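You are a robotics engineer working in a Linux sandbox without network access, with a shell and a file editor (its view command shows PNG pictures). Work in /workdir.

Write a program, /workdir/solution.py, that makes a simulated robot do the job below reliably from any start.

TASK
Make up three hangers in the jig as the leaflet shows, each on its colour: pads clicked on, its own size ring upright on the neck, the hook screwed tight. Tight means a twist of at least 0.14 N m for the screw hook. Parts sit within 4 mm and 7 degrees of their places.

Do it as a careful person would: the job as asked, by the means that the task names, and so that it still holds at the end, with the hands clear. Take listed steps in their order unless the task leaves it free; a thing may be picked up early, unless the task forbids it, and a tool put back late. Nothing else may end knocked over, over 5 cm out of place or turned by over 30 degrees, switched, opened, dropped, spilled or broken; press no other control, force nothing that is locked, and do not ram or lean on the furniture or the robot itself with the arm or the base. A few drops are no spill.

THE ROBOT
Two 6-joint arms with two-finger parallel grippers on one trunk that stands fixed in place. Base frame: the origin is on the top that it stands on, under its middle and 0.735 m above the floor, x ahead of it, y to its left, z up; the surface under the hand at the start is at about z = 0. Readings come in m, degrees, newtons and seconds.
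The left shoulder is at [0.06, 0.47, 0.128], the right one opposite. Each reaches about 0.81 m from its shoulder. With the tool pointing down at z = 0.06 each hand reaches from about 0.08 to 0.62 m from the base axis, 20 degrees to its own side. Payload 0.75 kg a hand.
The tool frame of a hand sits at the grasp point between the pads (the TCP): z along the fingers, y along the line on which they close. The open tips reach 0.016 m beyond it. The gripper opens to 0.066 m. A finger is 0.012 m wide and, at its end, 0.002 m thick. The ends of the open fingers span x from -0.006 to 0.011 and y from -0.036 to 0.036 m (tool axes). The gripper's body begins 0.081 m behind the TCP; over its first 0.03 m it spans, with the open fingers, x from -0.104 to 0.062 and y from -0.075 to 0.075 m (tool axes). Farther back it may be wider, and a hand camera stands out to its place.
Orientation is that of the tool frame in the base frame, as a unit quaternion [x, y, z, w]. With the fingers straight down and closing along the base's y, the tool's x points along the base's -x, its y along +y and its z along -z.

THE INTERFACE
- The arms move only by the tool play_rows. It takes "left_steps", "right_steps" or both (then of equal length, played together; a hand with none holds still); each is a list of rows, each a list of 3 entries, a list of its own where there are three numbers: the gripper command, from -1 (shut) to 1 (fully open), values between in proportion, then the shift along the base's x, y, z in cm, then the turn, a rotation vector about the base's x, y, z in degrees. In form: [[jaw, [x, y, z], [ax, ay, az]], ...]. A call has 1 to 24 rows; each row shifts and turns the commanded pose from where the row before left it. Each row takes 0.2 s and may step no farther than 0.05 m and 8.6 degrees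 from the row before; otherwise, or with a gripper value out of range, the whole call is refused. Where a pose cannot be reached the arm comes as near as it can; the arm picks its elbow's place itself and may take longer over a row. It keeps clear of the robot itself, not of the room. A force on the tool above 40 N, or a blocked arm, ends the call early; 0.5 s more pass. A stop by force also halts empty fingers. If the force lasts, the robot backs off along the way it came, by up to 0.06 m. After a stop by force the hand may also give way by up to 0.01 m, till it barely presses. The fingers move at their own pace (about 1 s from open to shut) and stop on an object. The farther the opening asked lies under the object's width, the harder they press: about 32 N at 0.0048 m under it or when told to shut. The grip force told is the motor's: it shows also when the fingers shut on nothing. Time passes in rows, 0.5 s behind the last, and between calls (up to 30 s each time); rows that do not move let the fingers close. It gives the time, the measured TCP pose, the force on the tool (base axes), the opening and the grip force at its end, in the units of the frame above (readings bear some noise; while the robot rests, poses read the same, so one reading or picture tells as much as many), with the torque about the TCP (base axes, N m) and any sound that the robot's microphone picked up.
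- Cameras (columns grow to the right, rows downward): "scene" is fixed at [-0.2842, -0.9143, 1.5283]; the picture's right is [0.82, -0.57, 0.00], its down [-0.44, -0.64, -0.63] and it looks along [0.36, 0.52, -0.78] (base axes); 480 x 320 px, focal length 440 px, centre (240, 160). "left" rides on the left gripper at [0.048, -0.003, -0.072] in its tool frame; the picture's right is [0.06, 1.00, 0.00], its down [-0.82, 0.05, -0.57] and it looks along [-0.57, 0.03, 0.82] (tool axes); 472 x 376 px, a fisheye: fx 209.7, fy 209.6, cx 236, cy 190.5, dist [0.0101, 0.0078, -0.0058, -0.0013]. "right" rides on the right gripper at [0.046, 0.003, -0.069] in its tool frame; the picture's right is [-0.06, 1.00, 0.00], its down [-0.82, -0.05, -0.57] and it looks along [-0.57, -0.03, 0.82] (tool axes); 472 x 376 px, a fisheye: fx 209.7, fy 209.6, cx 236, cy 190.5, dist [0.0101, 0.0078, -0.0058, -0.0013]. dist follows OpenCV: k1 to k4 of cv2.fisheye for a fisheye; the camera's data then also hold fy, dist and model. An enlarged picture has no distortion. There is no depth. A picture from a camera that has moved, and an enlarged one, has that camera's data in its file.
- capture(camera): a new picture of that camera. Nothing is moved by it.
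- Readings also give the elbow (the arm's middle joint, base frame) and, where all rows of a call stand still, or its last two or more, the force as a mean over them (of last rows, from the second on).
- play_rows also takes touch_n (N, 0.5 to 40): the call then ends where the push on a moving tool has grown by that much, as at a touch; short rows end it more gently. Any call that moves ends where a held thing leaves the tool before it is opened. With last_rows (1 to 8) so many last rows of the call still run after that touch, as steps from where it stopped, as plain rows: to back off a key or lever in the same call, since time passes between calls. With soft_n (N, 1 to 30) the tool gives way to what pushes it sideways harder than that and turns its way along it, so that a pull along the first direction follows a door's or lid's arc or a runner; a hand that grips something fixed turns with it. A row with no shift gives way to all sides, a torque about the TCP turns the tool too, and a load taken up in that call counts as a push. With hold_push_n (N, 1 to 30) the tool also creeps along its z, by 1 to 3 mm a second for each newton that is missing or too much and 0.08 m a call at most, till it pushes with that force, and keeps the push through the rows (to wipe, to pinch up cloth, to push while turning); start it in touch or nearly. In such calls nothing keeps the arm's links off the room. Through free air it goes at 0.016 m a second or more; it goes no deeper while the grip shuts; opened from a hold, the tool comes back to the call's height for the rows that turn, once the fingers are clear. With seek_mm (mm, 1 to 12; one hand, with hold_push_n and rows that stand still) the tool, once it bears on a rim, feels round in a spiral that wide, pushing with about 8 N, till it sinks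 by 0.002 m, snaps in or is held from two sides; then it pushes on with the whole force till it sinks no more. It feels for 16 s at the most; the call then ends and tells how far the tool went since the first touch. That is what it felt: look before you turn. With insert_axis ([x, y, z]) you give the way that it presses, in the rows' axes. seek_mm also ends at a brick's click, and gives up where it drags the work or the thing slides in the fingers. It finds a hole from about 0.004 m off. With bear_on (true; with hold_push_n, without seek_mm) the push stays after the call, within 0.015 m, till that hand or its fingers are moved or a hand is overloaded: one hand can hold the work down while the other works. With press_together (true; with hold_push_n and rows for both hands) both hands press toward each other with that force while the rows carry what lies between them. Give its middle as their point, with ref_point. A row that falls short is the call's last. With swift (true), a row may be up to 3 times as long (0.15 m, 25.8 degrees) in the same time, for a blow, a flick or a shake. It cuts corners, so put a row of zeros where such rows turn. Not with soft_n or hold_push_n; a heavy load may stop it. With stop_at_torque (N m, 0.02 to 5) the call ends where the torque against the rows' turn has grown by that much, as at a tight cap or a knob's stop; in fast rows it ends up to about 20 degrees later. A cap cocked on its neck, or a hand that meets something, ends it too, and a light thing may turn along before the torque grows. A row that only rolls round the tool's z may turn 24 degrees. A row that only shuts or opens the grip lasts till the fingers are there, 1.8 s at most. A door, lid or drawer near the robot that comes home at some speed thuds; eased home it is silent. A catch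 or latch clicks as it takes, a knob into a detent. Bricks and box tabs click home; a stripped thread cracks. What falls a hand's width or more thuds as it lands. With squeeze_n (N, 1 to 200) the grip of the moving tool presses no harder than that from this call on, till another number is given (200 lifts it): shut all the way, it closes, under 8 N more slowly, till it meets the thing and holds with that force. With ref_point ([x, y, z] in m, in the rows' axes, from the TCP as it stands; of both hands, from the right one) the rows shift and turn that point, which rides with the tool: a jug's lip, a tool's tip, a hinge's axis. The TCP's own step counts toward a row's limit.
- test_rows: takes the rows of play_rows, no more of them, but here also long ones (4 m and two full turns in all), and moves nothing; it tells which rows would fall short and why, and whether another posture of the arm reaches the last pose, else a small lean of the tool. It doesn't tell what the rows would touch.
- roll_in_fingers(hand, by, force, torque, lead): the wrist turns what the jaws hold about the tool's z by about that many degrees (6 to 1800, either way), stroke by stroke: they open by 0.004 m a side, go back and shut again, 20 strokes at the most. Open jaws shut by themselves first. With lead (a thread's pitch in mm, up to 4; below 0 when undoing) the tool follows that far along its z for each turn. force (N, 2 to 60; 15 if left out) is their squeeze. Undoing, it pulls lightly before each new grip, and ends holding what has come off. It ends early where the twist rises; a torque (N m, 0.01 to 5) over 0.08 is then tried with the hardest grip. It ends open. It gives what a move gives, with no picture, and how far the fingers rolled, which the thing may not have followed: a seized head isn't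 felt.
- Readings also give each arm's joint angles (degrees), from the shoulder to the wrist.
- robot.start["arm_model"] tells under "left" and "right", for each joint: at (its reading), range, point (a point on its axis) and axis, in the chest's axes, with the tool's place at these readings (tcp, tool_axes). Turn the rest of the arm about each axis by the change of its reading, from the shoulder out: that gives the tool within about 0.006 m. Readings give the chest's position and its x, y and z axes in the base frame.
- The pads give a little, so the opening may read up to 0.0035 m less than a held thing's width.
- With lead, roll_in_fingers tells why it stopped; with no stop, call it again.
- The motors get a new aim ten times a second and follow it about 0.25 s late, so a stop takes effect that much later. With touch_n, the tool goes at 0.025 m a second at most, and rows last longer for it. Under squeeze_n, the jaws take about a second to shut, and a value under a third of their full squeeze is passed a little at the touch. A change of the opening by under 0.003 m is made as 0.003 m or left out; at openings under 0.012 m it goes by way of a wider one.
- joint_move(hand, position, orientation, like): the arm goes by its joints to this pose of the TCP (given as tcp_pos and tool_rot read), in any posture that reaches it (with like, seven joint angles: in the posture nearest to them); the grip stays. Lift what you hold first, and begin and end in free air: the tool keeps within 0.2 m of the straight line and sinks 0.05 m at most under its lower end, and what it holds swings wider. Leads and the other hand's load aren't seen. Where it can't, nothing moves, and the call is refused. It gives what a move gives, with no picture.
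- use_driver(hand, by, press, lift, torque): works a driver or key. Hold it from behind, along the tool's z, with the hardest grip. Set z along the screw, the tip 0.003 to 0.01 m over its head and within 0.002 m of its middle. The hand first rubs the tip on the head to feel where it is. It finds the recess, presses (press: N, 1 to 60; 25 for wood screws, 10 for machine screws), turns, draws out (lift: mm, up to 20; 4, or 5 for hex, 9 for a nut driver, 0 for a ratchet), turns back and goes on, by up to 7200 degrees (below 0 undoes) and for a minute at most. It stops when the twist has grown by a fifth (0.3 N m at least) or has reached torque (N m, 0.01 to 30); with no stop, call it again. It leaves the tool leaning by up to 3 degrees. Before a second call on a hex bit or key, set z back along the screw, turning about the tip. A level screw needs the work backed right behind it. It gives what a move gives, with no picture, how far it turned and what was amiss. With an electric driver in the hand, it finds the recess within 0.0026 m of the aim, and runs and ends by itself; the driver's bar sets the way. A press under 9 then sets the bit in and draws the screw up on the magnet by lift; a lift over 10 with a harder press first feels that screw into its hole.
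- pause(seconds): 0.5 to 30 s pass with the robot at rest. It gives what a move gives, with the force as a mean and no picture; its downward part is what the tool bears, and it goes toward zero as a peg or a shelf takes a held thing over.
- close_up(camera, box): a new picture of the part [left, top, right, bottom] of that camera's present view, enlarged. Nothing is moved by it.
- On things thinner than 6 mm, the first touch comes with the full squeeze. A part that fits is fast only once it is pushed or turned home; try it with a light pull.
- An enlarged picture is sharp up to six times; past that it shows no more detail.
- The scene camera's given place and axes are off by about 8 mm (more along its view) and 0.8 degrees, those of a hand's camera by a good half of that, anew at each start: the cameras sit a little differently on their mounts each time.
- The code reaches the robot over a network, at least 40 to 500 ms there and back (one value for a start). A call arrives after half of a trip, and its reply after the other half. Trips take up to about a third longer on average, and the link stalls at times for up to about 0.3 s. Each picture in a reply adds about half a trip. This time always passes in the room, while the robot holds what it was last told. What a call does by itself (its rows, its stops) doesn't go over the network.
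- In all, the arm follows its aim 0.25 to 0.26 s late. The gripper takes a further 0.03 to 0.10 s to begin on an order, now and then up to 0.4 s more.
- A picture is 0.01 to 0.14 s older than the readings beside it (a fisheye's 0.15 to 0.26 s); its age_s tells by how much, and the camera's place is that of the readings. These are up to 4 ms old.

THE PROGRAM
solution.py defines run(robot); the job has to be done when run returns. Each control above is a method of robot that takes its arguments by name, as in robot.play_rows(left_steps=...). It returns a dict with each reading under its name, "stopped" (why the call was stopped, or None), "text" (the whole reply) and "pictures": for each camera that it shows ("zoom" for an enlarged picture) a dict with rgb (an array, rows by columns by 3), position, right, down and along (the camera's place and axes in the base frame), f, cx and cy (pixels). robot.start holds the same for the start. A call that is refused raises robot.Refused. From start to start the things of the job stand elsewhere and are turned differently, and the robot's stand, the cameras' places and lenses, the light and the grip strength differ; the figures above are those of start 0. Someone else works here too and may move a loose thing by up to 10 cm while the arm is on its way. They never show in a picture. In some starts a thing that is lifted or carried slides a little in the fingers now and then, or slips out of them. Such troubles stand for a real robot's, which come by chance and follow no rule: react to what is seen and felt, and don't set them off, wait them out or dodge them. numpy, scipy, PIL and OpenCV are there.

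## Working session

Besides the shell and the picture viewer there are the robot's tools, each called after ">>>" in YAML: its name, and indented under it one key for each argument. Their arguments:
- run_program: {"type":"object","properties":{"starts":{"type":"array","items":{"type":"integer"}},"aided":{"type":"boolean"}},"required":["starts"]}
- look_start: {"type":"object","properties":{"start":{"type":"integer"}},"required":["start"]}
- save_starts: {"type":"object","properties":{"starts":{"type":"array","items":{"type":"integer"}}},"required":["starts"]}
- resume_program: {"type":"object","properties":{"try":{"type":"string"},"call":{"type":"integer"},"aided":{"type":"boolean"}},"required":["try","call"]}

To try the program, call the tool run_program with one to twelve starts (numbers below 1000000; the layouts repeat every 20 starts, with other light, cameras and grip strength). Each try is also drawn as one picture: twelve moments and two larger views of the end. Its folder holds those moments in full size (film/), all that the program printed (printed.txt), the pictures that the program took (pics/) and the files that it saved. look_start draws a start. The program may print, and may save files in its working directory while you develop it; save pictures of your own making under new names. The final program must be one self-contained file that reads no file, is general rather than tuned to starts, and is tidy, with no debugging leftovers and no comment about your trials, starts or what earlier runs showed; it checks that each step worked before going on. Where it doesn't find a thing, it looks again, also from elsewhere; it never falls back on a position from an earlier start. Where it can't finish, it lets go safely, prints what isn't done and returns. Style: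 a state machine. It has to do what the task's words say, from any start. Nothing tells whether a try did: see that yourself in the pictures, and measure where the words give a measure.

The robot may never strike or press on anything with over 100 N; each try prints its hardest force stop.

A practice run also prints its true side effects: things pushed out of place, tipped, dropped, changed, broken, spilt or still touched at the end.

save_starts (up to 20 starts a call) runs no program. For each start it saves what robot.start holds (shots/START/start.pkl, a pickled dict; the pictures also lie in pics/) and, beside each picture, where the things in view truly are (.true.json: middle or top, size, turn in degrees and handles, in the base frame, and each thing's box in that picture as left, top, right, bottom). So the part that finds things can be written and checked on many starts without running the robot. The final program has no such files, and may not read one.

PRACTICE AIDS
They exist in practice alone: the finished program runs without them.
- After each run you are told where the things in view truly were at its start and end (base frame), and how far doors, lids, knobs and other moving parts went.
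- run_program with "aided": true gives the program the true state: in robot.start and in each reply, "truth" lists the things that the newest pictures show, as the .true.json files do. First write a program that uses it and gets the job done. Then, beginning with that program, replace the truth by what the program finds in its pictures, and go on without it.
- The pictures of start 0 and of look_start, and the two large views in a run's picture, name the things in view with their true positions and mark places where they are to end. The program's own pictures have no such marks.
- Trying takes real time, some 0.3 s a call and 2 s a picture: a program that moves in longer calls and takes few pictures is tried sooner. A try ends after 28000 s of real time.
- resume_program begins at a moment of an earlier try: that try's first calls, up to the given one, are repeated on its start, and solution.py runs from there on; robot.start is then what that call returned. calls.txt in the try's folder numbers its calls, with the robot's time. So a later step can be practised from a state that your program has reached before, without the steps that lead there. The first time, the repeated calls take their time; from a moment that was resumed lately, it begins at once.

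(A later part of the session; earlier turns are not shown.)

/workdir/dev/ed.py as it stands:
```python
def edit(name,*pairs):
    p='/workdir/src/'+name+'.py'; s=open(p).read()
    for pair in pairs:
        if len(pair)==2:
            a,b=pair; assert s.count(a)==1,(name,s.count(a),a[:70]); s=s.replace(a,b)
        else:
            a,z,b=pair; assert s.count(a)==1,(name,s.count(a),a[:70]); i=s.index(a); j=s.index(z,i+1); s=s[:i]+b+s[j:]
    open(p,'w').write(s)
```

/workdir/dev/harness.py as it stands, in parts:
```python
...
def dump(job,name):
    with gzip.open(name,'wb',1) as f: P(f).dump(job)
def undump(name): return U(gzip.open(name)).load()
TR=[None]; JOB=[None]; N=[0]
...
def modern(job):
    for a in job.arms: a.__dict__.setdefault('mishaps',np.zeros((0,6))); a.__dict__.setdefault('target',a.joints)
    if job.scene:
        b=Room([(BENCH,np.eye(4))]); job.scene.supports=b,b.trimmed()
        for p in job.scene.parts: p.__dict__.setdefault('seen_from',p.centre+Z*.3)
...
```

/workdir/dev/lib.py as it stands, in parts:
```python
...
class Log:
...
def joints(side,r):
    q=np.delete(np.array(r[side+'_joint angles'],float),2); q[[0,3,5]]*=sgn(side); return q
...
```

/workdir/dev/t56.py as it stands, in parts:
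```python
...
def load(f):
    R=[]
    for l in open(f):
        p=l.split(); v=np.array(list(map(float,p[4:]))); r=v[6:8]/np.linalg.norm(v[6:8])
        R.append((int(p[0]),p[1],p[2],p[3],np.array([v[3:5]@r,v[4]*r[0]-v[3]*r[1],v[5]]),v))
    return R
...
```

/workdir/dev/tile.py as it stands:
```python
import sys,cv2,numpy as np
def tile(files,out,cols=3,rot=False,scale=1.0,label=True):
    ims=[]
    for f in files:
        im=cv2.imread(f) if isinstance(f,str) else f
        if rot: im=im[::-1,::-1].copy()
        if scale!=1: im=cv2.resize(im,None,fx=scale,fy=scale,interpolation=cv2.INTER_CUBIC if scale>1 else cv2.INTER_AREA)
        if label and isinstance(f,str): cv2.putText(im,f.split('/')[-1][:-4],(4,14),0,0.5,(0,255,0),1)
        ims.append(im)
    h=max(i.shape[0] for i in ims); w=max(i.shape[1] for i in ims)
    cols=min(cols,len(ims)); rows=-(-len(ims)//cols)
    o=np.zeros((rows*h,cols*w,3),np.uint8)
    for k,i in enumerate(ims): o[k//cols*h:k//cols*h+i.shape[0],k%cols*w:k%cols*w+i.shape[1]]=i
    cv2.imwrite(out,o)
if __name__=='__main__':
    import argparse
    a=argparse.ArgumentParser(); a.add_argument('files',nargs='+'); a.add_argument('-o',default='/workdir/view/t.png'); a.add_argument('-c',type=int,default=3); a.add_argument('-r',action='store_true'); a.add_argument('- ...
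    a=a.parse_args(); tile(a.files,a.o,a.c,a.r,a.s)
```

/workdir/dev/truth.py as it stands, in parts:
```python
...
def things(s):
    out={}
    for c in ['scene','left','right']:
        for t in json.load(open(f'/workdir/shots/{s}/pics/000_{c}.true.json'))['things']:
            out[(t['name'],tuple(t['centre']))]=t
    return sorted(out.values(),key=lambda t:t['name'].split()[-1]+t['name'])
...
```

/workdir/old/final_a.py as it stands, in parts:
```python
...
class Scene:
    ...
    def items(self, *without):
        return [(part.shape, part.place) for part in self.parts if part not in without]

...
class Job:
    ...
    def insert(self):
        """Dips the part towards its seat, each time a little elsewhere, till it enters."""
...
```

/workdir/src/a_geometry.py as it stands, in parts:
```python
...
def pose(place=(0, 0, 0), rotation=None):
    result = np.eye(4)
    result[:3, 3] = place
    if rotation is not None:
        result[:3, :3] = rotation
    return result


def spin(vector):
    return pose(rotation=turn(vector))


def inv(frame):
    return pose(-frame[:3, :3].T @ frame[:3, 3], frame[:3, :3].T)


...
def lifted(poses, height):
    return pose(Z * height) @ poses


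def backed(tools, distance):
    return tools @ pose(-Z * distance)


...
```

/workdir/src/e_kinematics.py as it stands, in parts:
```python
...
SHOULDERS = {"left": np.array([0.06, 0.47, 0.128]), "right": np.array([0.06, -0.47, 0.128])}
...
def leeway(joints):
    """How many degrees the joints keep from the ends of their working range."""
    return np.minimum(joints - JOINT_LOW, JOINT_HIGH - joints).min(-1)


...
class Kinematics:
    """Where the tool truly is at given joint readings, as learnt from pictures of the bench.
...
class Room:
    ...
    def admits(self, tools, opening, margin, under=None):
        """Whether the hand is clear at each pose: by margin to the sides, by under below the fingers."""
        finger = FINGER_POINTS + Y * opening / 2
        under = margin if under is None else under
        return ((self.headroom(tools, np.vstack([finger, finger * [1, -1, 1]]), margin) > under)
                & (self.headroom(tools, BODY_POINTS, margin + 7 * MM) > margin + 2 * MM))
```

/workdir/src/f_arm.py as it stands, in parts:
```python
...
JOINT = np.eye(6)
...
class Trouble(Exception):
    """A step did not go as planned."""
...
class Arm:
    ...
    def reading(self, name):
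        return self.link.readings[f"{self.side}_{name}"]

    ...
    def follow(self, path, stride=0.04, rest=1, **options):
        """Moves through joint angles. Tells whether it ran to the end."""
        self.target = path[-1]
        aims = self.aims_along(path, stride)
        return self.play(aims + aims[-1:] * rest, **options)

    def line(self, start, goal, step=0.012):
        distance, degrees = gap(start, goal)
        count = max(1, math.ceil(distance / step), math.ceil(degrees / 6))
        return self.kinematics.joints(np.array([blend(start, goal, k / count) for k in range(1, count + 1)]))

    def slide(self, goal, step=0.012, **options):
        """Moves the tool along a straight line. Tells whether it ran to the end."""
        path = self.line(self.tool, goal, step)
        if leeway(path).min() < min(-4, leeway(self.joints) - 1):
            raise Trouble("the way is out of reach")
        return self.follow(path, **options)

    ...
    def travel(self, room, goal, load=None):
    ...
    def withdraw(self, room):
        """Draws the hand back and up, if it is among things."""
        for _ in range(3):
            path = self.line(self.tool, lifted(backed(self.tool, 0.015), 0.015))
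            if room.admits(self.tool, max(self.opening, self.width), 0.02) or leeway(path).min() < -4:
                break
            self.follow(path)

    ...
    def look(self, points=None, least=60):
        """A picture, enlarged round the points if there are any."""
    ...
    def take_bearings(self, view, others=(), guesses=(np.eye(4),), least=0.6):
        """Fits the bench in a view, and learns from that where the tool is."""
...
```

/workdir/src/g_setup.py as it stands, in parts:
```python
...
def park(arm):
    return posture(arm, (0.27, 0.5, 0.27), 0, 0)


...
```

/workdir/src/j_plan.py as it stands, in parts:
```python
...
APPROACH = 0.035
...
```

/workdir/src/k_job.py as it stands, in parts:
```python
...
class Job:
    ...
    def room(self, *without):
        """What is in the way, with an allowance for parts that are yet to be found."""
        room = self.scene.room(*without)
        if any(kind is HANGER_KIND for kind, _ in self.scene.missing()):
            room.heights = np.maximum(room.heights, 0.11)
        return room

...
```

View /workdir/runs/056_start105/film.png

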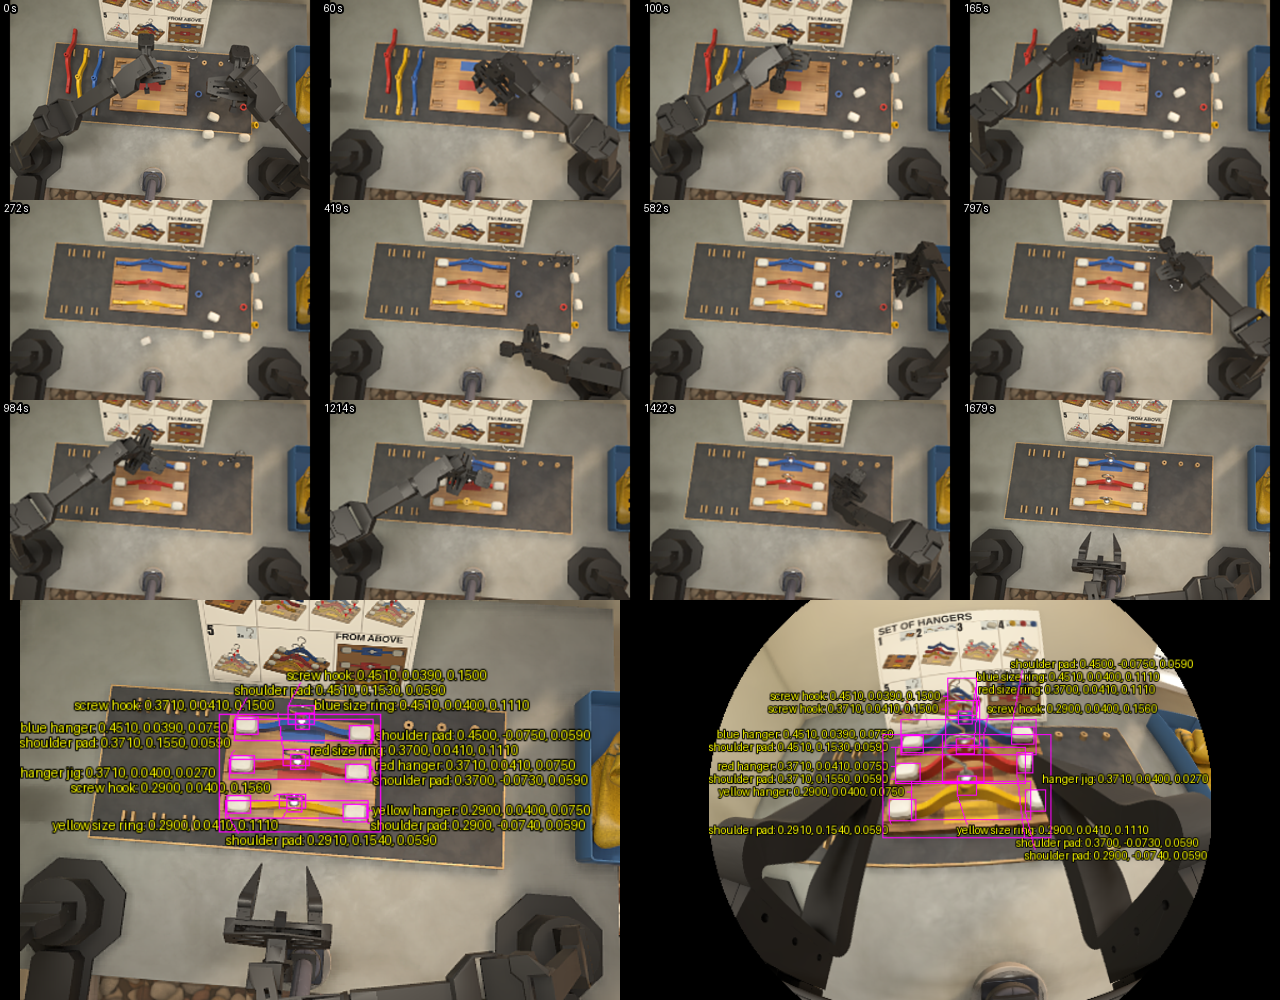

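```bash
cd /workdir; tail -100 runs/056_start106/calls.txt | head -40 | cut -c1-200; echo; tail -215 runs/056_start105/calls.txt | head -50 | cut -c1-100; ls runs/056_start106/film; ls runs/056_start106/pics | tail -8; ls runs/056_start105/pics | tail -8
```

```text
1005 1369.4 s play_rows
1006 1370.2 s play_rows
1007 1370.9 s play_rows
1008 1371.8 s joint_move
1009 1373.4 s play_rows
1010 1374.5 s play_rows
1011 1375.2 s play_rows
1012 1376.0 s play_rows
1013 1376.8 s joint_move
1014 1378.3 s play_rows
1015 1379.3 s play_rows
1016 1380.1 s play_rows
1017 1380.8 s play_rows
1018 1381.7 s joint_move
1019 1383.3 s play_rows
1020 1384.3 s play_rows
1021 1385.2 s joint_move
1022 1386.7 s play_rows
1023 1387.5 s joint_move
1024 1389.1 s play_rows
1025 1389.9 s joint_move
1026 1391.4 s play_rows
1027 1392.3 s joint_move
1028 1393.8 s play_rows
1029 1394.6 s joint_move
1030 1396.0 s play_rows
1031 1396.1 s capture
1032 1396.2 s close_up
1033 1397.8 s joint_move
1034 1399.3 s play_rows
1035 1399.4 s capture
1036 1399.7 s close_up
1037 1401.2 s joint_move
1038 1402.7 s play_rows
1039 1402.8 s capture
1040 1403.1 s close_up
1041 1404.6 s joint_move
1042 1406.2 s play_rows
1043 1406.2 s capture
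1044 1406.5 s close_up

1061 1483.0 s play_rows
1062 1484.4 s play_rows
1063 1486.3 s play_rows
1064 1487.3 s play_rows
1065 1488.1 s play_rows
1066 1488.9 s play_rows
1067 1489.7 s joint_move
1068 1491.3 s play_rows
1069 1492.1 s play_rows
1070 1492.9 s play_rows
1071 1493.7 s play_rows
1072 1494.5 s joint_move
1073 1496.1 s play_rows
1074 1496.9 s play_rows
1075 1497.7 s play_rows
1076 1498.5 s play_rows
1077 1499.3 s joint_move
1078 1500.9 s play_rows
1079 1501.7 s play_rows
1080 1502.5 s play_rows
1081 1503.3 s play_rows
1082 1504.1 s joint_move
1083 1505.6 s play_rows
1084 1506.4 s play_rows
1085 1507.2 s play_rows
1086 1508.0 s play_rows
1087 1508.8 s joint_move
1088 1510.4 s play_rows
1089 1511.2 s play_rows
1090 1512.0 s play_rows
1091 1512.8 s play_rows
1092 1513.6 s joint_move
1093 1515.2 s play_rows
1094 1516.0 s play_rows
1095 1516.9 s play_rows
1096 1517.7 s play_rows
1097 1518.5 s joint_move
1098 1520.0 s play_rows
1099 1520.8 s play_rows
1100 1521.6 s play_rows
1101 1522.4 s play_rows
1102 1523.3 s joint_move
1103 1524.9 s play_rows
1104 1525.7 s play_rows
1105 1526.5 s play_rows
1106 1527.3 s play_rows
1107 1528.2 s joint_move
1108 1529.8 s play_rows
1109 1530.6 s play_rows
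1110 1531.4 s play_rows
00_0s.png
01_46s.png
02_99s.png
03_145s.png
04_238s.png
05_331s.png
06_513s.png
07_702s.png
08_872s.png
09_1029s.png
10_1266s.png
11_1465s.png
983_zoom.json
983_zoom.png
992_right.json
992_right.png
993_zoom.json
993_zoom.png
999_zoom.json
999_zoom.png
918_zoom.json
918_zoom.png
921_right.json
921_right.png
922_zoom.json
922_zoom.png
931_left.json
931_left.png
```

View /workdir/start0/pics/000_scene.png

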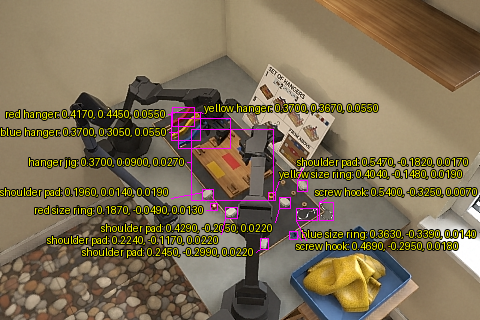

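```bash
cd /workdir; sed -n 965,1004p runs/056_start106/calls.txt | tr '\n' ';'; echo; sed -n 1035,1062p runs/056_start105/calls.txt | tr '\n' ';'; echo; for s in 105 106; do python3 - <<E
import glob,json,re,numpy as np
fs=sorted(glob.glob('/workdir/runs/056_start$s/pics/*.json'),key=lambda f:int(f.split('/')[-1].split('_')[0]))
for f in fs[-40:]:
    if 'zoom' in f: continue
    d=json.load(open(f)); print(f.split('/')[-1],np.round(d['position'],3),np.round(d['along'],2))
E
done; grep -n "STAND\|900" src/*.py
```

```text
965 1324.5 s close_up;966 1325.9 s play_rows;967 1327.8 s play_rows;968 1327.9 s close_up;969 1329.4 s play_rows;970 1330.7 s play_rows;971 1330.8 s capture;972 1331.1 s close_up;973 1332.8 s joint_move;974 1334.6 s play_rows;975 1335.9 s play_rows;976 1337.3 s play_rows;977 1338.7 s play_rows;978 1339.5 s joint_move;979 1341.1 s play_rows;980 1342.5 s play_rows;981 1343.8 s play_rows;982 1345.2 s play_rows;983 1346.1 s joint_move;984 1347.9 s play_rows;985 1349.3 s play_rows;986 1350.6 s play_rows;987 1351.6 s play_rows;988 1352.5 s joint_move;989 1354.0 s play_rows;990 1354.8 s play_rows;991 1355.5 s play_rows;992 1356.3 s play_rows;993 1357.2 s joint_move;994 1358.7 s play_rows;995 1359.6 s play_rows;996 1360.4 s play_rows;997 1361.2 s play_rows;998 1362.0 s joint_move;999 1363.5 s play_rows;1000 1364.5 s play_rows;1001 1365.3 s play_rows;1002 1366.0 s play_rows;1003 1366.9 s joint_move;1004 1368.5 s play_rows;
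1035 1454.7 s close_up;1036 1456.4 s play_rows;1037 1457.2 s joint_move;1038 1457.3 s capture;1039 1457.5 s close_up;1040 1459.6 s play_rows;1041 1461.6 s play_rows;1042 1462.8 s play_rows;1043 1463.6 s joint_move;1044 1463.7 s capture;1045 1463.8 s close_up;1046 1465.0 s play_rows;1047 1467.0 s play_rows;1048 1467.1 s close_up;1049 1468.3 s play_rows;1050 1469.7 s play_rows;1051 1469.8 s capture;1052 1470.1 s close_up;1053 1471.7 s joint_move;1054 1473.4 s play_rows;1055 1474.8 s play_rows;1056 1476.2 s play_rows;1057 1477.6 s play_rows;1058 1478.5 s joint_move;1059 1480.2 s play_rows;1060 1481.6 s play_rows;1061 1483.0 s play_rows;1062 1484.4 s play_rows;
1074_right.json [0.258 0.047 0.252] [ 0.19  0.04 -0.98]
1080_right.json [0.256 0.047 0.25 ] [ 0.2   0.04 -0.98]
1086_right.json [0.254 0.047 0.252] [ 0.2   0.04 -0.98]
1092_right.json [0.254 0.047 0.25 ] [ 0.22  0.05 -0.97]
1099_right.json [0.249 0.047 0.249] [ 0.25  0.06 -0.97]
1105_right.json [0.215 0.048 0.225] [ 0.6   0.08 -0.79]
1112_right.json [0.181 0.047 0.203] [ 0.62  0.07 -0.78]
1190_right.json [0.099 0.039 0.33 ] [ 0.59  0.08 -0.8 ]
1197_right.json [0.099 0.038 0.331] [ 0.59  0.08 -0.8 ]
1204_right.json [0.099 0.038 0.331] [ 0.59  0.08 -0.8 ]
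1211_right.json [0.099 0.038 0.331] [ 0.59  0.08 -0.8 ]
1218_right.json [0.099 0.038 0.332] [ 0.59  0.08 -0.8 ]
1226_right.json [0.099 0.038 0.332] [ 0.59  0.08 -0.8 ]
1233_right.json [0.098 0.038 0.332] [ 0.59  0.08 -0.8 ]
1240_right.json [0.098 0.038 0.333] [ 0.59  0.08 -0.8 ]
1247_right.json [0.099 0.038 0.333] [ 0.59  0.08 -0.8 ]
1254_right.json [0.098 0.038 0.333] [ 0.59  0.08 -0.81]
1261_right.json [0.099 0.037 0.334] [ 0.59  0.08 -0.81]
1268_right.json [0.099 0.037 0.334] [ 0.59  0.08 -0.81]
992_right.json [ 0.396 -0.246  0.058] [-0.84  0.53 -0.07]
1004_right.json [0.259 0.044 0.249] [ 0.21  0.07 -0.98]
1011_right.json [0.257 0.04  0.248] [ 0.22  0.07 -0.97]
1017_right.json [0.224 0.037 0.229] [ 0.54  0.12 -0.84]
1023_right.json [0.226 0.038 0.227] [ 0.55  0.11 -0.83]
1030_right.json [0.193 0.037 0.213] [ 0.54  0.11 -0.83]
1091_right.json [0.067 0.019 0.427] [ 0.44  0.15 -0.88]
1095_right.json [0.067 0.019 0.427] [ 0.44  0.15 -0.89]
1099_right.json [0.067 0.018 0.427] [ 0.44  0.15 -0.89]
1104_right.json [0.067 0.018 0.428] [ 0.44  0.15 -0.89]
1108_right.json [0.067 0.018 0.428] [ 0.44  0.15 -0.89]
1112_right.json [0.067 0.018 0.428] [ 0.44  0.15 -0.89]
1116_right.json [0.067 0.018 0.428] [ 0.44  0.15 -0.89]
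1120_right.json [0.067 0.018 0.429] [ 0.44  0.15 -0.89]
1124_right.json [0.067 0.018 0.429] [ 0.44  0.15 -0.89]
1128_right.json [0.067 0.018 0.429] [ 0.44  0.15 -0.89]
1132_right.json [0.067 0.017 0.432] [ 0.43  0.15 -0.89]
1136_right.json [0.067 0.017 0.432] [ 0.43  0.15 -0.89]
src/c_models.py:46:    for low, high in (((-170, -760, 0), (240, -545, 85)), ((-500, 640, 0), (500, 760, 900)),
src/c_models.py:47:                      ((400, -760, 0), (500, 760, 900))):
src/c_models.py:55:    for x, y, radius, top in ((0, 0, 62, 900), (60, 470, 115, 50), (60, -470, 115, 50), (60, 470, 85, 200),
src/c_models.py:72:BENCH, SURROUNDINGS, STAND = make_bench(), make_surroundings(), make_stand()
src/i_find.py:164:        self.ground = Room([(SURROUNDINGS, np.eye(4)), (STAND, base @ pose(-X * SHOULDERS["left"]))], bench)
```

```bash
cd /workdir; python3 dev/tile.py runs/056_start105/film/11_*.png runs/056_start106/film/11_*.png runs/056_start106/film/04_*.png runs/056_start105/pics/1268_right.png runs/056_start106/pics/1136_right.png runs/056_start106/pics/992_right.png -c 3 -s 1
```

```text
(no output)
```

View /workdir/view/t.png

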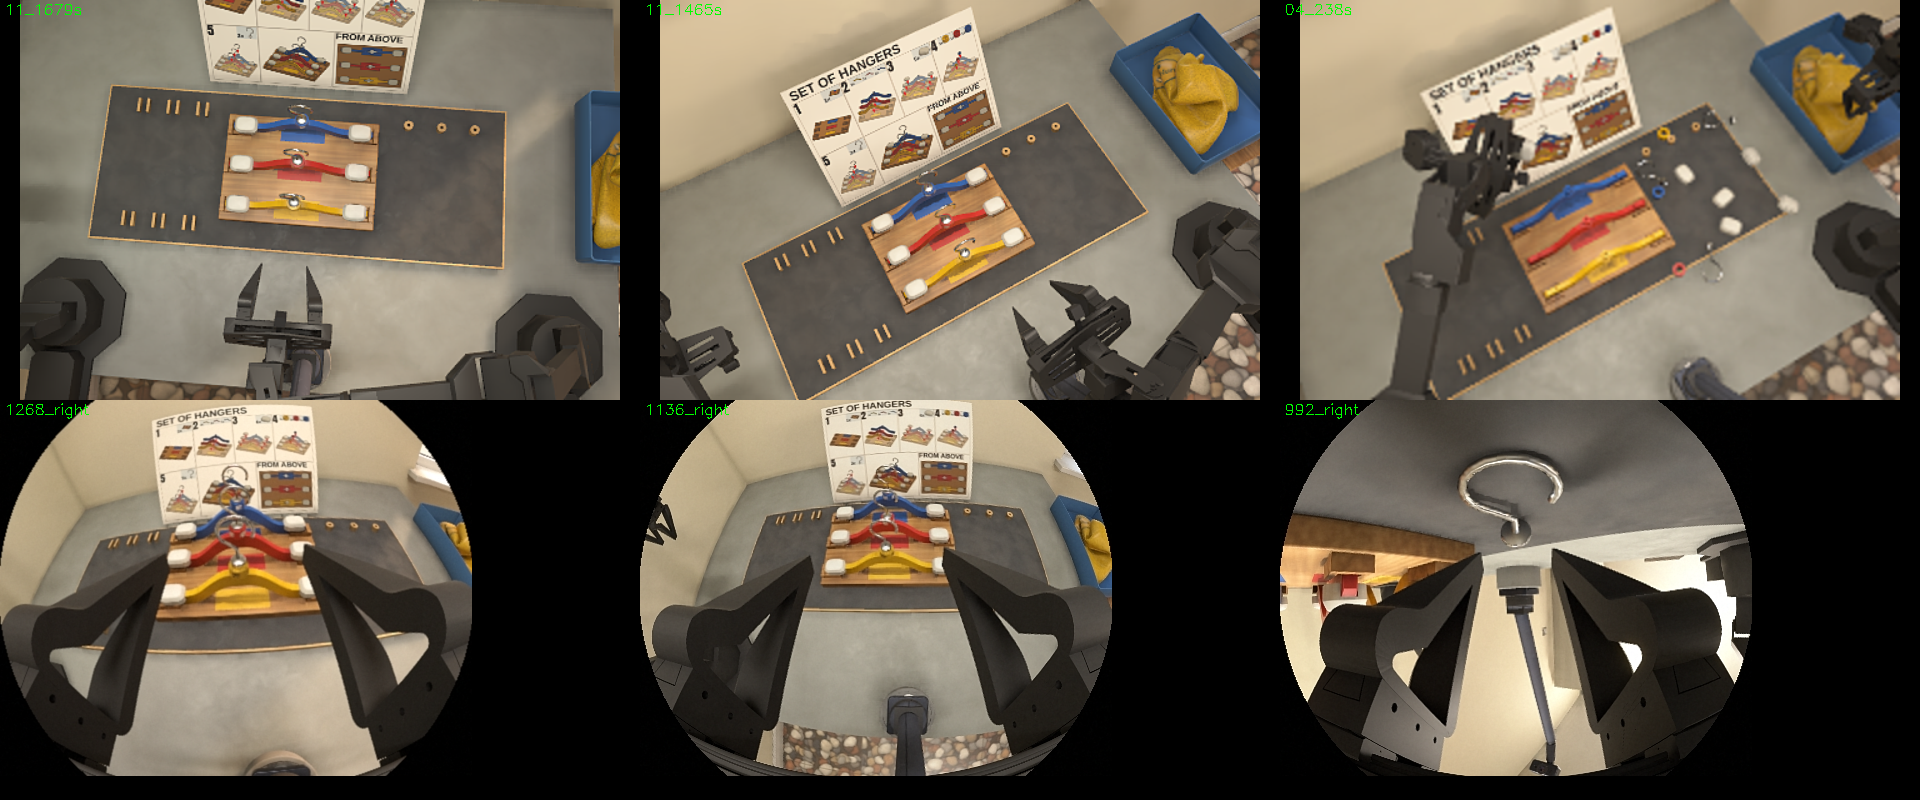

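```bash
cd /workdir/dev; cat > /tmp/e.py <<'E'
from ed import edit
edit('f_arm',
('''    def clear(self, room, joints, opening, margin, under=None, load=None, girth=0.04):
        """Which postures keep the arm, the hand and its load off things, and off the arm's own foot."""
        elbow,''','''    def limbs_clear(self, room, joints, girth):
        """Which postures keep the arm's links off things, and the hand off the arm's own foot."""
        elbow,'''),
('''            clear &= (np.hypot(x, y) > radius) | (z > 0.08)
        clear &= room.admits(tools, opening, margin, under)
''','''            clear &= (np.hypot(x, y) > radius) | (z > 0.08)
        return clear

    def clear(self, room, joints, opening, margin, under=None, load=None, girth=0.04):
        """Which postures keep the arm, the hand and its load off things."""
        tools = self.kinematics.tool(joints)
        clear = self.limbs_clear(room, joints, girth) & room.admits(tools, opening, margin, under)
'''),
('''        """Draws the hand back and up, if it is among things."""
        for _ in range(3):
            path = self.line(self.tool, lifted(backed(self.tool, 0.015), 0.015))
            if room.admits(self.tool, max(self.opening, self.width), 0.02) or leeway(path).min() < -4:
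                break
            self.follow(path)
''','''        """Draws the hand back and up, if it is among things. An arm that is hemmed in rises and swings free."""
        opening = max(self.opening, self.width)
        for _ in range(3):
            path = self.line(self.tool, lifted(backed(self.tool, 0.015), 0.015))
            if room.admits(self.tool, opening, 0.02):
                break
            if leeway(path).min() < -4 or not self.limbs_clear(room, path[-1], 0.03):
                path = self.line(self.tool, lifted(self.tool, 0.015))
            if leeway(path).min() > -4:
                self.follow(path)
        if not self.clear(room, self.joints, opening, 0, girth=0.025):
            postures = self.joints - JOINT[1] * 15 + np.outer(sorted(range(-30, 31, 3), key=abs), JOINT[0])
            self.follow(postures[[0, np.argmax(self.clear(room, postures, opening, 0.01))]])
'''))
edit('k_job',
('''    def let_go(self):
''','''    def tool_for(self, goal):
        """The tool pose that brings the part to a goal, as it now sits in the fingers."""
        tool = goal @ inv(self.held)
        if not self.arm.limbs_clear(self.scene.ground, self.arm.kinematics.joints(backed(tool, APPROACH)), 0.03):
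            raise Trouble(f"the {self.move.part.kind.name} has tipped too far in the fingers")
        return tool

    def let_go(self):
'''),
('''        tool = goal @ inv(self.held)
        arm.slide(lifted(tool, 0.012))
''','''        tool = self.tool_for(goal)
        arm.slide(lifted(tool, 0.012))
'''),
('''        return seat.place @ spin(Z * yaw) @ inv(self.held)
''','''        return self.tool_for(seat.place @ spin(Z * yaw))
'''))
E
python3 - < /tmp/e.py; cd /workdir; grep -n "stopped in\|out of reach" runs/054_start*/trace.txt | grep -v "torque grew\|held thing left" | cut -c1-220 | head -20; cat dev/lib.py | head -60
```

```text
runs/054_start98/trace.txt:2:    ! 2 stopped in row 15 (left hand): the arm was blocked; the commanded pose is now the measured one
runs/054_start98/trace.txt:3:    ! 23 left hand out of reach, approached as far as the arm can: row 3 (row 3: joint 3, 5 at its end (1 is at the shoulder); sh
"""Development helpers: logging robot wrapper and simple motion."""
import pickle, os, math, time
import numpy as np
from scipy.spatial.transform import Rotation as Rot
DOWN=np.array([[-1.,0,0],[0,1,0],[0,0,-1]])
def Rz(d): return Rot.from_euler('z',d,degrees=True).as_matrix()
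def Ry(d): return Rot.from_euler('y',d,degrees=True).as_matrix()
def Rx(d): return Rot.from_euler('x',d,degrees=True).as_matrix()
def rv(R): return Rot.from_matrix(R).as_rotvec(degrees=True)
def ex(v): return Rot.from_rotvec(v,degrees=True).as_matrix()
def tool(yaw=0,pitch=0,roll=0):
    """pitch>0 leans the fingers away from the camera side (forward at yaw 0)."""
    return Rz(yaw)@Ry(-pitch)@Rx(roll)@DOWN
class Log:
    def __init__(s,robot):
        s.robot=robot; s.start=robot.start; s.Refused=robot.Refused; s.n=0; s.last=dict(robot.start)
        s.f=open('log.pkl','wb'); s.tag=''
        pickle.dump(('start',{},robot.start,'',time.time()),s.f)
    def __getattr__(s,name):
        def call(**kw):
            r=getattr(s.robot,name)(**kw); s.n+=1
            if 'time' in r: s.last=r
            pickle.dump((name,kw,r,s.tag,time.time()),s.f); s.f.flush()
            return r
        return call
def readlog(run):
    import glob
    p=glob.glob(f'/workdir/runs/{run:03d}_*/log.pkl')[0] if isinstance(run,int) else f'/workdir/runs/{run[0]:03d}_start{run[1]}/log.pkl' if isinstance(run,tuple) else run
    out=[]
    with open(p,'rb') as f:
        while True:
            try: out.append(pickle.load(f))
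            except (EOFError,pickle.UnpicklingError): break
    return out
class Arm:
    def __init__(s,rb,side):
        s.rb=rb; s.side=side; s.p,s.R=s.meas(); s.jaw=1.0
    def meas(s):
        r=s.rb.last
        return np.array(r[s.side+'_tcp_pos']),Rot.from_quat(r[s.side+'_tool_rot']).as_matrix()
    def get(s,k): return s.rb.last[s.side+'_'+k]
    def go(s,p=None,R=None,jaw=None,step=0.035,astep=7.,still=0,**kw):
        p=s.p if p is None else np.array(p,float); R=s.R if R is None else R
        if jaw is not None: s.jaw=jaw
        d=p-s.p; a=rv(R@s.R.T)
        n=max(1,int(math.ceil(max(np.linalg.norm(d)/step,np.linalg.norm(a)/astep))))
        rows=[[s.jaw,list(map(float,d*100/n)),list(map(float,a/n))]]*n+[[s.jaw,[0,0,0],[0,0,0]]]*still
        for i in range(0,len(rows),24):
            r=s.rb.play_rows(**{s.side+'_steps':rows[i:i+24]},**kw)
            if r['stopped']: break
        s.p,s.R=p,R
        if r['stopped']:
            print('stopped',s.rb.n,r['stopped']); s.p,s.R=s.meas()
        return r
    def err(s):
        p,R=s.meas(); return np.round((p-s.p)*1000,1),np.round(rv(R@s.R.T),1)
    def cap(s): return s.rb.capture(camera=s.side)['pictures'][s.side]
    def zoom(s,box): return s.rb.close_up(camera=s.side,box=[int(b) for b in box])['pictures']['zoom']
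def project(pic,P):
    P=np.atleast_2d(P)-pic['position']
```

```bash
cd /workdir; grep -n -B6 "arm was stopped" runs/054_start91/trace.txt | cut -c1-260 | head -30; head -5 runs/054_start98/trace.txt | cut -c1-300; grep -h "^    !" runs/054_start*/trace.txt | sed 's/[0-9]\+/N/g' | cut -c1-110 | sort | uniq -c | sort -rn | head -20; cp old/final_a.py /tmp/final_a.py; cat > solution.py <<'E'
import sys; sys.path.insert(0,'/workdir/dev')
import pickle
def run(robot):
    s=robot.start
    pickle.dump({k:v for k,v in s.items() if k!='pictures'},open('start.pkl','wb'))
    print(s['text'][:1500])
E
```

```text
353-639 t795 approach
354-    v145 hook ok 0.57/290 at [-221.1   -0.1    7.3] tilt 97 moved 0.5/2
355-645 t805 grasp
356-    v146 hook ok 0.79/191 at [-221.8    0.1   41.5] tilt 97 moved 0.8/2
357-651 t812 carry
358-    ! 653 stopped in row 5 (left hand): the held thing left the tool; the commanded pose is now the measured one
359:  TROUBLE the arm was stopped on its way
360:carry: the arm was stopped on its way
0 t0 calibrate
    ! 2 stopped in row 15 (left hand): the arm was blocked; the commanded pose is now the measured one
    ! 23 left hand out of reach, approached as far as the arm can: row 3 (row 3: joint 3, 5 at its end (1 is at the shoulder); sh
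54 t77 survey
    v1 hanger ok 0.98/105 at [ 14.5 426.4  37.4] tilt 3 moved 6.3/3
     72     ! N heard: snap
     25     ! N stopped in row N (left hand): the torque grew by the amount asked; the commanded pose is now the measu
     15     ! N stopped in row N (left hand): the held thing left the tool; the commanded pose is now the measured one
     14     ! N stopped in row N (right hand): the torque grew by the amount asked; the commanded pose is now the meas
      3     ! N stopped in row N (right hand): the held thing left the tool; the commanded pose is now the measured on
      1     ! N stopped in row N (left hand): the arm was blocked; the commanded pose is now the measured one
      1     ! N left hand out of reach, approached as far as the arm can: row N (row N: joint N, N at its end (N is at
```

>>> resume_program:
  try: "056_start105"
  call: 1050

```text
start 105: the program ran to its end; ended at 1470 s after 0 calls; force stops 0; side effects: none; picture: runs/057_start105/film.png
truly, at the start (base frame, m): yellow hanger middle [0.37, 0.317, 0.055], turned 0.0 degrees; yellow size ring middle [0.244, -0.389, 0.014], turned -123.0 degrees; red hanger middle [0.455, 0.374, 0.054], turned 1.0 degrees; red size ring middle [0.311, -0.339, 0.019], turned 151.0 degrees; blue hanger middle [0.37, 0.255, 0.055], turned 0.0 degrees; blue size ring middle [0.351, -0.158, 0.019], turned -140.0 degrees; screw hook middle [0.533, -0.111, 0.012], turned -34.0 degrees; shoulder pad middle [0.263, -0.222, 0.022], turned 71.0 degrees; shoulder pad middle [0.192, -0.205, 0.017], turned -85.0 degrees; screw hook middle [0.52, -0.309, 0.017], turned 31.0 degrees; shoulder pad middle [0.188, -0.347, 0.016], turned 94.0 degrees; shoulder pad middle [0.364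, -0.242, 0.022], turned 122.0 degrees; screw hook middle [0.508, -0.369, 0.014], turned 34.0 degrees; shoulder pad middle [0.327, -0.401, 0.016], turned -170.0 degrees; shoulder pad middle [0.438, -0.386, 0.017], turned 13.0 degrees; hanger jig middle [0.37, 0.04, 0.027], turned -90.0 degrees
truly, at the end (base frame, m): yellow hanger middle [0.29, 0.04, 0.075], turned -90.0 degrees; yellow size ring middle [0.29, 0.041, 0.111], turned 118.0 degrees; red hanger middle [0.371, 0.041, 0.075], turned -90.0 degrees; red size ring middle [0.37, 0.041, 0.111], turned -4.0 degrees; blue hanger middle [0.451, 0.039, 0.075], turned 90.0 degrees; blue size ring middle [0.451, 0.04, 0.111], turned 145.0 degrees; screw hook middle [0.29, 0.04, 0.156], turned 88.0 degrees; shoulder pad middle [0.371, 0.155, 0.059], turned -90.0 degrees; shoulder pad middle [0.291, 0.154, 0.059], turned 90.0 degrees; screw hook middle [0.371, 0.041, 0.15], turned 90.0 degrees; shoulder pad middle [0.37, -0.073, 0.059], turned -90.0 degrees; shoulder pad middle [0.451, 0.153, 0.059], turned -90.0 degrees; screw hook middle [0.451, 0.039, 0.15], turned 89.0 degrees; shoulder pad middle [0.29, -0.074, 0.059], turned 89.0 degrees; shoulder pad middle [0.45, -0.075, 0.059], turned -90.0 degrees; hanger jig middle [0.371, 0.04, 0.027], turned -90.0 degrees
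time: 1469.7
left_tcp_pos: [0.2693, 0.4988, 0.2712]
left_tool_rot: [0.002, 1.0, 0.001, 0.005]
left_ft_force: [0.4, 0.4, -0.1]
left_wrist_torque: [-0.01, -0.01, -0.01]
left_grip_width: 0.0653
left_finger_force: 0.0
left_joint angles: [-7.8, -27.6, 0.0, 108.1, 0.0, 99.0, -8.0]
left_elbow: [-0.0259, 0.458, 0.421]
right_tcp_pos: [0.2365, 0.0527, 0.138]
right_tool_rot: [0.8, 0.031, 0.599, -0.016]
right_ft_force: [0.2, 1.0, -3.4]
right_wrist_torque: [0.08, 0.01, 0.15]
right_grip_width: 0.03
right_finger_force: 0.1
right_joint angles: [91.7, 39.9, 0.0, 74.9, -76.0, 81.4, -67.3]
right_elbow: [0.053, -0.2319, 0.3202]
right joints allow a turn about the tool's z of: [240.0, -100.0]
chest position: [0.0, 0.0, 0.1277]
chest axes: [[1.0, 0.0, 0.0], [0.0, 1.0, 0.0], [0.0, 0.0, 1.0]]
```

```bash
cd /workdir/dev; cat > /tmp/e.py <<'E'
from ed import edit
edit('f_arm',
('''            raise Trouble("the arm was stopped on its way")
''','''            raise Trouble(f"the arm did not get there: {self.link.readings['stopped'] or 'out of reach'}")
'''))
E
python3 - < /tmp/e.py; cd /workdir; ls runs/048_start85/ck | tail -3; python3 - <<'E'
import sys; sys.path.insert(0,'/workdir/dev')
from lib import *
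import pickle
f=open('/workdir/runs/054_start98/log.pkl','rb')
for n in range(5):
    name,kw,r,_,_=pickle.load(f)
    print(n,name,{k:r[k] for k in r if k.startswith('left') or k in('right_tcp_pos','right_elbow','stopped')} if 'time' in r else '')
    if name=='play_rows': print(len(kw['left_steps']),np.round(kw['left_steps'][0][1],1),np.round(kw['left_steps'][0][2],1)); print(r['text'][:300])
E
cat > solution.py <<'E'
import sys; sys.path.insert(0,'/workdir/dev')
from harness import *
import harness
def run(robot):
    os.makedirs('ck',exist_ok=True); TR[0]=open('trace.txt','w')
    job=undump('/workdir/runs/048_start85/ck/end.gz'); rb=Log(robot); job.link.robot=rb; job.link.readings=robot.start; modern(job); JOB[0]=job
    jig=pose((0.371,0.04,0))
    for a in job.arms:
        a.kinematics=Kinematics(inv(jig)@pose(SHOULDERS[a.side])); a.aim=a.neutral; a.opening=a.width
    arm=job.arm=job.arms[1]; job.held=None
    print('bearings',arm.take_bearings(arm.look(),job.scene.items(),guesses=[np.eye(4),*[spin(ax*3*w) for ax in (X,Y,Z) for w in (1,-1)]]))
    room=job.room()
    def show(t): print(t,np.round(arm.tool[:3,3]*1e3),np.round(arm.joints),'limbs',[bool(arm.limbs_clear(room,arm.joints,g)) for g in (.013,.025,.03,.04)],'hand',bool(room.admits(arm.tool,arm.opening,0)),arm.reading('ft_force'))
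    show('start')
    try: arm.travel(room,park(arm))
    except Trouble as e:
        print(e); arm.withdraw(room); show('withdrawn'); arm.travel(room,park(arm))
    show('end')
E
```

```text
1067_finish.gz
1067_inspect.gz
end.gz
0 start {'stopped': None, 'left_tcp_pos': [0.289, -0.0051, 0.2146], 'left_tool_rot': [0.002, 1.0, 0.015, -0.007], 'left_ft_force': [0.1, -1.3, -1.2], 'left_wrist_torque': [0.1, 0.06, -0.01], 'left_grip_width': 0.066, 'left_finger_force': 0.0, 'left_joint angles': [64.3, 50.4, 0.0, 11.7, 0.0, 119.9, 64.0], 'left_elbow': [0.177, 0.2282, 0.2742], 'right_tcp_pos': [0.3806, -0.3546, 0.2931], 'right_elbow': [0.1069, -0.4529, 0.4302]}
1 joint_move {'stopped': None, 'left_tcp_pos': [0.2891, -0.006, 0.2106], 'left_tool_rot': [0.003, 1.0, 0.017, -0.009], 'left_ft_force': [-0.6, -2.0, -1.3], 'left_wrist_torque': [0.13, 0.11, -0.05], 'left_grip_width': 0.066, 'left_finger_force': 0.0, 'left_joint angles': [64.3, 51.0, 0.0, 11.2, 0.1, 120.0, 64.0], 'left_elbow': [0.178, 0.226, 0.2701], 'right_tcp_pos': [0.3806, -0.3546, 0.2931], 'right_elbow': [0.1069, -0.4529, 0.4302]}
2 play_rows {'stopped': 'stopped in row 15 (left hand): the arm was blocked; the commanded pose is now the measured one', 'left_tcp_pos': [0.4923, 0.3074, 0.3776], 'left_tool_rot': [-0.115, 0.973, 0.088, 0.179], 'left_ft_force': [-3.0, 2.2, -7.5], 'left_mean force': [-3.47, 2.34, -8.8], 'left_wrist_torque': [0.09, 0.09, 0.04], 'left_grip_width': 0.066, 'left_finger_force': 0.0, 'left_joint angles': [29.2, 37.5, 0.0, 1.9, -25.4, 126.6, 24.9], 'left_elbow': [0.261, 0.3577, 0.33], 'right_tcp_pos': [0.3807, -0.3546, 0.2929], 'right_elbow': [0.1069, -0.4529, 0.4302], "left joints allow a turn about the tool's z of": [0.0, 0.0]}
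15 [2.8 1.8 2. ] [-1.5 -3.1  2.3]
time: 4.9
left_tcp_pos: [0.4923, 0.3074, 0.3776]
left_tool_rot: [-0.115, 0.973, 0.088, 0.179]
left_ft_force: [-3.0, 2.2, -7.5]
left_mean force: [-3.47, 2.34, -8.8]
left_wrist_torque: [0.09, 0.09, 0.04]
left_grip_width: 0.066
left_finger_force: 0.0
left_joint angles: [29.2, 37.5, 0.0, 1.9, -25.4, 126
3 play_rows {'stopped': None, 'left_tcp_pos': [0.4913, 0.3082, 0.3792], 'left_tool_rot': [-0.117, 0.973, 0.088, 0.179], 'left_ft_force': [3.0, -1.6, 2.1], 'left_mean force': [1.76, -0.85, 0.81], 'left_wrist_torque': [-0.03, -0.16, -0.06], 'left_grip_width': 0.0205, 'left_finger_force': 0.0, 'left_joint angles': [29.2, 37.4, 0.0, 1.8, -25.6, 126.8, 24.9], 'left_elbow': [0.26, 0.3579, 0.3299], 'right_tcp_pos': [0.3807, -0.3546, 0.2929], 'right_elbow': [0.1069, -0.4529, 0.4302], "left joints allow a turn about the tool's z of": [0.0, 0.0]}
2 [0. 0. 0.] [0. 0. 0.]
time: 6.5
left_tcp_pos: [0.4913, 0.3082, 0.3792]
left_tool_rot: [-0.117, 0.973, 0.088, 0.179]
left_ft_force: [3.0, -1.6, 2.1]
left_mean force: [1.76, -0.85, 0.81]
left_wrist_torque: [-0.03, -0.16, -0.06]
left_grip_width: 0.0205
left_finger_force: 0.0
left_joint angles: [29.2, 37.4, 0.0, 1.8, -25.6, 
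4 capture 
```

>>> resume_program:
  try: "056_start105"
  call: 1050

```text
start 105: the program ran to its end; ended at 1485 s after 10 calls; force stops 0; side effects: none; picture: runs/058_start105/film.png
truly, at the start (base frame, m): yellow hanger middle [0.37, 0.317, 0.055], turned 0.0 degrees; yellow size ring middle [0.244, -0.389, 0.014], turned -123.0 degrees; red hanger middle [0.455, 0.374, 0.054], turned 1.0 degrees; red size ring middle [0.311, -0.339, 0.019], turned 151.0 degrees; blue hanger middle [0.37, 0.255, 0.055], turned 0.0 degrees; blue size ring middle [0.351, -0.158, 0.019], turned -140.0 degrees; screw hook middle [0.533, -0.111, 0.012], turned -34.0 degrees; shoulder pad middle [0.263, -0.222, 0.022], turned 71.0 degrees; shoulder pad middle [0.192, -0.205, 0.017], turned -85.0 degrees; screw hook middle [0.52, -0.309, 0.017], turned 31.0 degrees; shoulder pad middle [0.188, -0.347, 0.016], turned 94.0 degrees; shoulder pad middle [0.364, -0.242, 0.022], turned 122.0 degrees; screw hook middle [0.508, -0.369, 0.014], turned 34.0 degrees; shoulder pad middle [0.327, -0.401, 0.016], turned -170.0 degrees; shoulder pad middle [0.438, -0.386, 0.017], turned 13.0 degrees; hanger jig middle [0.37, 0.04, 0.027], turned -90.0 degrees
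truly, at the end (base frame, m): yellow hanger middle [0.29, 0.04, 0.075], turned -90.0 degrees; yellow size ring middle [0.29, 0.041, 0.111], turned 118.0 degrees; red hanger middle [0.371, 0.041, 0.075], turned -90.0 degrees; red size ring middle [0.37, 0.041, 0.111], turned -4.0 degrees; blue hanger middle [0.451, 0.039, 0.075], turned 90.0 degrees; blue size ring middle [0.451, 0.04, 0.111], turned 145.0 degrees; screw hook middle [0.29, 0.04, 0.156], turned 88.0 degrees; shoulder pad middle [0.371, 0.155, 0.059], turned -90.0 degrees; shoulder pad middle [0.291, 0.154, 0.059], turned 90.0 degrees; screw hook middle [0.371, 0.041, 0.15], turned 90.0 degrees; shoulder pad middle [0.37, -0.073, 0.059], turned -90.0 degrees; shoulder pad middle [0.451, 0.153, 0.059], turned -90.0 degrees; screw hook middle [0.451, 0.039, 0.15], turned 89.0 degrees; shoulder pad middle [0.29, -0.074, 0.059], turned 89.0 degrees; shoulder pad middle [0.45, -0.075, 0.059], turned -90.0 degrees; yellow rain smock middle [0.401, -0.635, 0.034], its own corners (two of the hem, then the upper outer ends) [[0.368, -0.644, 0.006], [0.352, -0.66, 0.007], [0.397, -0.745, 0.005], [0.321, -0.545, 0.005]], the middle of its top edge [0.539, -0.67, 0.005], 25% lying open
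bearings True
start [-128.   -4.  134.] [ 92.  40.  75. -76.  81. -67.] limbs [False, False, False, False] hand True [0.2, 1.0, -3.4]
there is no clear way
withdrawn [-56. -74. 312.] [ 82.  21.  72. -74.  83. -74.] limbs [True, True, True, True] hand True [1.1, 3.6, -1.5]
end [-118. -549.  270.] [ -8. -27. 108.  -0.  99.  -8.] limbs [True, True, True, True] hand True [1.6, 0.0, 0.0]
```

```bash
cd /workdir; python3 - <<'E'
import glob,pickle,numpy as np
rows=[]
for f in glob.glob('shots/*/start.pkl'):
    s=pickle.load(open(f,'rb')); rows.append((int(f.split('/')[1]),s))
for f in glob.glob('runs/0[45]*/log.pkl'):
    try: r=pickle.load(open(f,'rb'))[2]
    except Exception as e: continue
    if r['time']==0: rows.append((int(f.split('start')[1].split('/')[0]),r))
seen=set()
for n,s in sorted(rows,key=lambda r:(r[0]%20,r[0])):
    if n in seen: continue
    seen.add(n)
    if min(s['left_joint angles'][3],s['right_joint angles'][3])<32 or n<20: print(n,s['left_tcp_pos'],s['left_joint angles'][3],s['right_tcp_pos'],s['right_joint angles'][3])
E
grep -h -A1 "^0 t0 calibrate" runs/04*/trace.txt runs/05*/trace.txt | grep '!' | cut -c1-150
```

```text
0 [0.281, 0.0629, 0.2724] 45.0 [0.3243, -0.1385, 0.2572] 65.5
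1 [0.3465, 0.0641, 0.2253] 43.6 [0.2963, -0.295, 0.305] 86.6
61 [0.288, 0.0221, 0.2615] 14.8 [0.3086, -0.2816, 0.2877] 87.1
81 [0.3503, 0.0447, 0.2252] 30.4 [0.3319, -0.2539, 0.2647] 84.6
2 [0.2881, 0.0162, 0.2256] 36.5 [0.2818, -0.2133, 0.292] 80.2
3 [0.2879, 0.0202, 0.2251] 39.0 [0.2773, -0.2195, 0.323] 73.9
4 [0.3319, 0.1177, 0.2259] 66.0 [0.3148, -0.1596, 0.2817] 66.4
5 [0.2883, 0.0097, 0.225] 31.4 [0.2734, -0.2245, 0.3227] 75.5
6 [0.3406, 0.0908, 0.2254] 55.9 [0.3376, -0.2451, 0.2274] 90.0
86 [0.3509, 0.0384, 0.225] 24.1 [0.3596, -0.2111, 0.227] 80.5
7 [0.2874, 0.0239, 0.2256] 41.4 [0.3123, -0.3254, 0.322] 82.9
8 [0.3416, 0.0859, 0.2258] 53.9 [0.354, -0.2203, 0.2266] 83.1
9 [0.2718, 0.0965, 0.282] 56.9 [0.3869, -0.283, 0.2526] 80.2
10 [0.346, 0.0676, 0.2259] 45.2 [0.3668, -0.2934, 0.2773] 80.2
11 [0.3302, 0.1238, 0.2263] 67.9 [0.3218, -0.1444, 0.2269] 74.4
12 [0.3438, 0.0751, 0.2261] 49.2 [0.3062, -0.1751, 0.2657] 75.3
13 [0.3494, 0.046, 0.2254] 31.9 [0.3783, -0.2545, 0.2273] 83.5
14 [0.3472, 0.0613, 0.2256] 42.0 [0.3678, -0.3795, 0.3053] 81.1
15 [0.2868, 0.0238, 0.2259] 41.5 [0.3633, -0.3063, 0.2851] 80.5
75 [0.2881, 0.0091, 0.2255] 31.1 [0.3679, -0.3398, 0.2822] 83.7
16 [0.3458, 0.0657, 0.2255] 44.7 [0.2982, -0.1901, 0.3065] 69.5
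17 [0.2945, 0.1965, 0.3092] 70.7 [0.3293, -0.125, 0.2562] 61.1
18 [0.2869, 0.0258, 0.2253] 42.5 [0.2737, -0.3167, 0.3533] 79.7
98 [0.289, -0.0051, 0.2146] 11.7 [0.3806, -0.3546, 0.2931] 79.6
19 [0.3309, 0.1202, 0.2261] 66.8 [0.3666, -0.1992, 0.2271] 76.9
    ! 2 stopped in row 15 (left hand): the arm was blocked; the commanded pose is now the measured one
```

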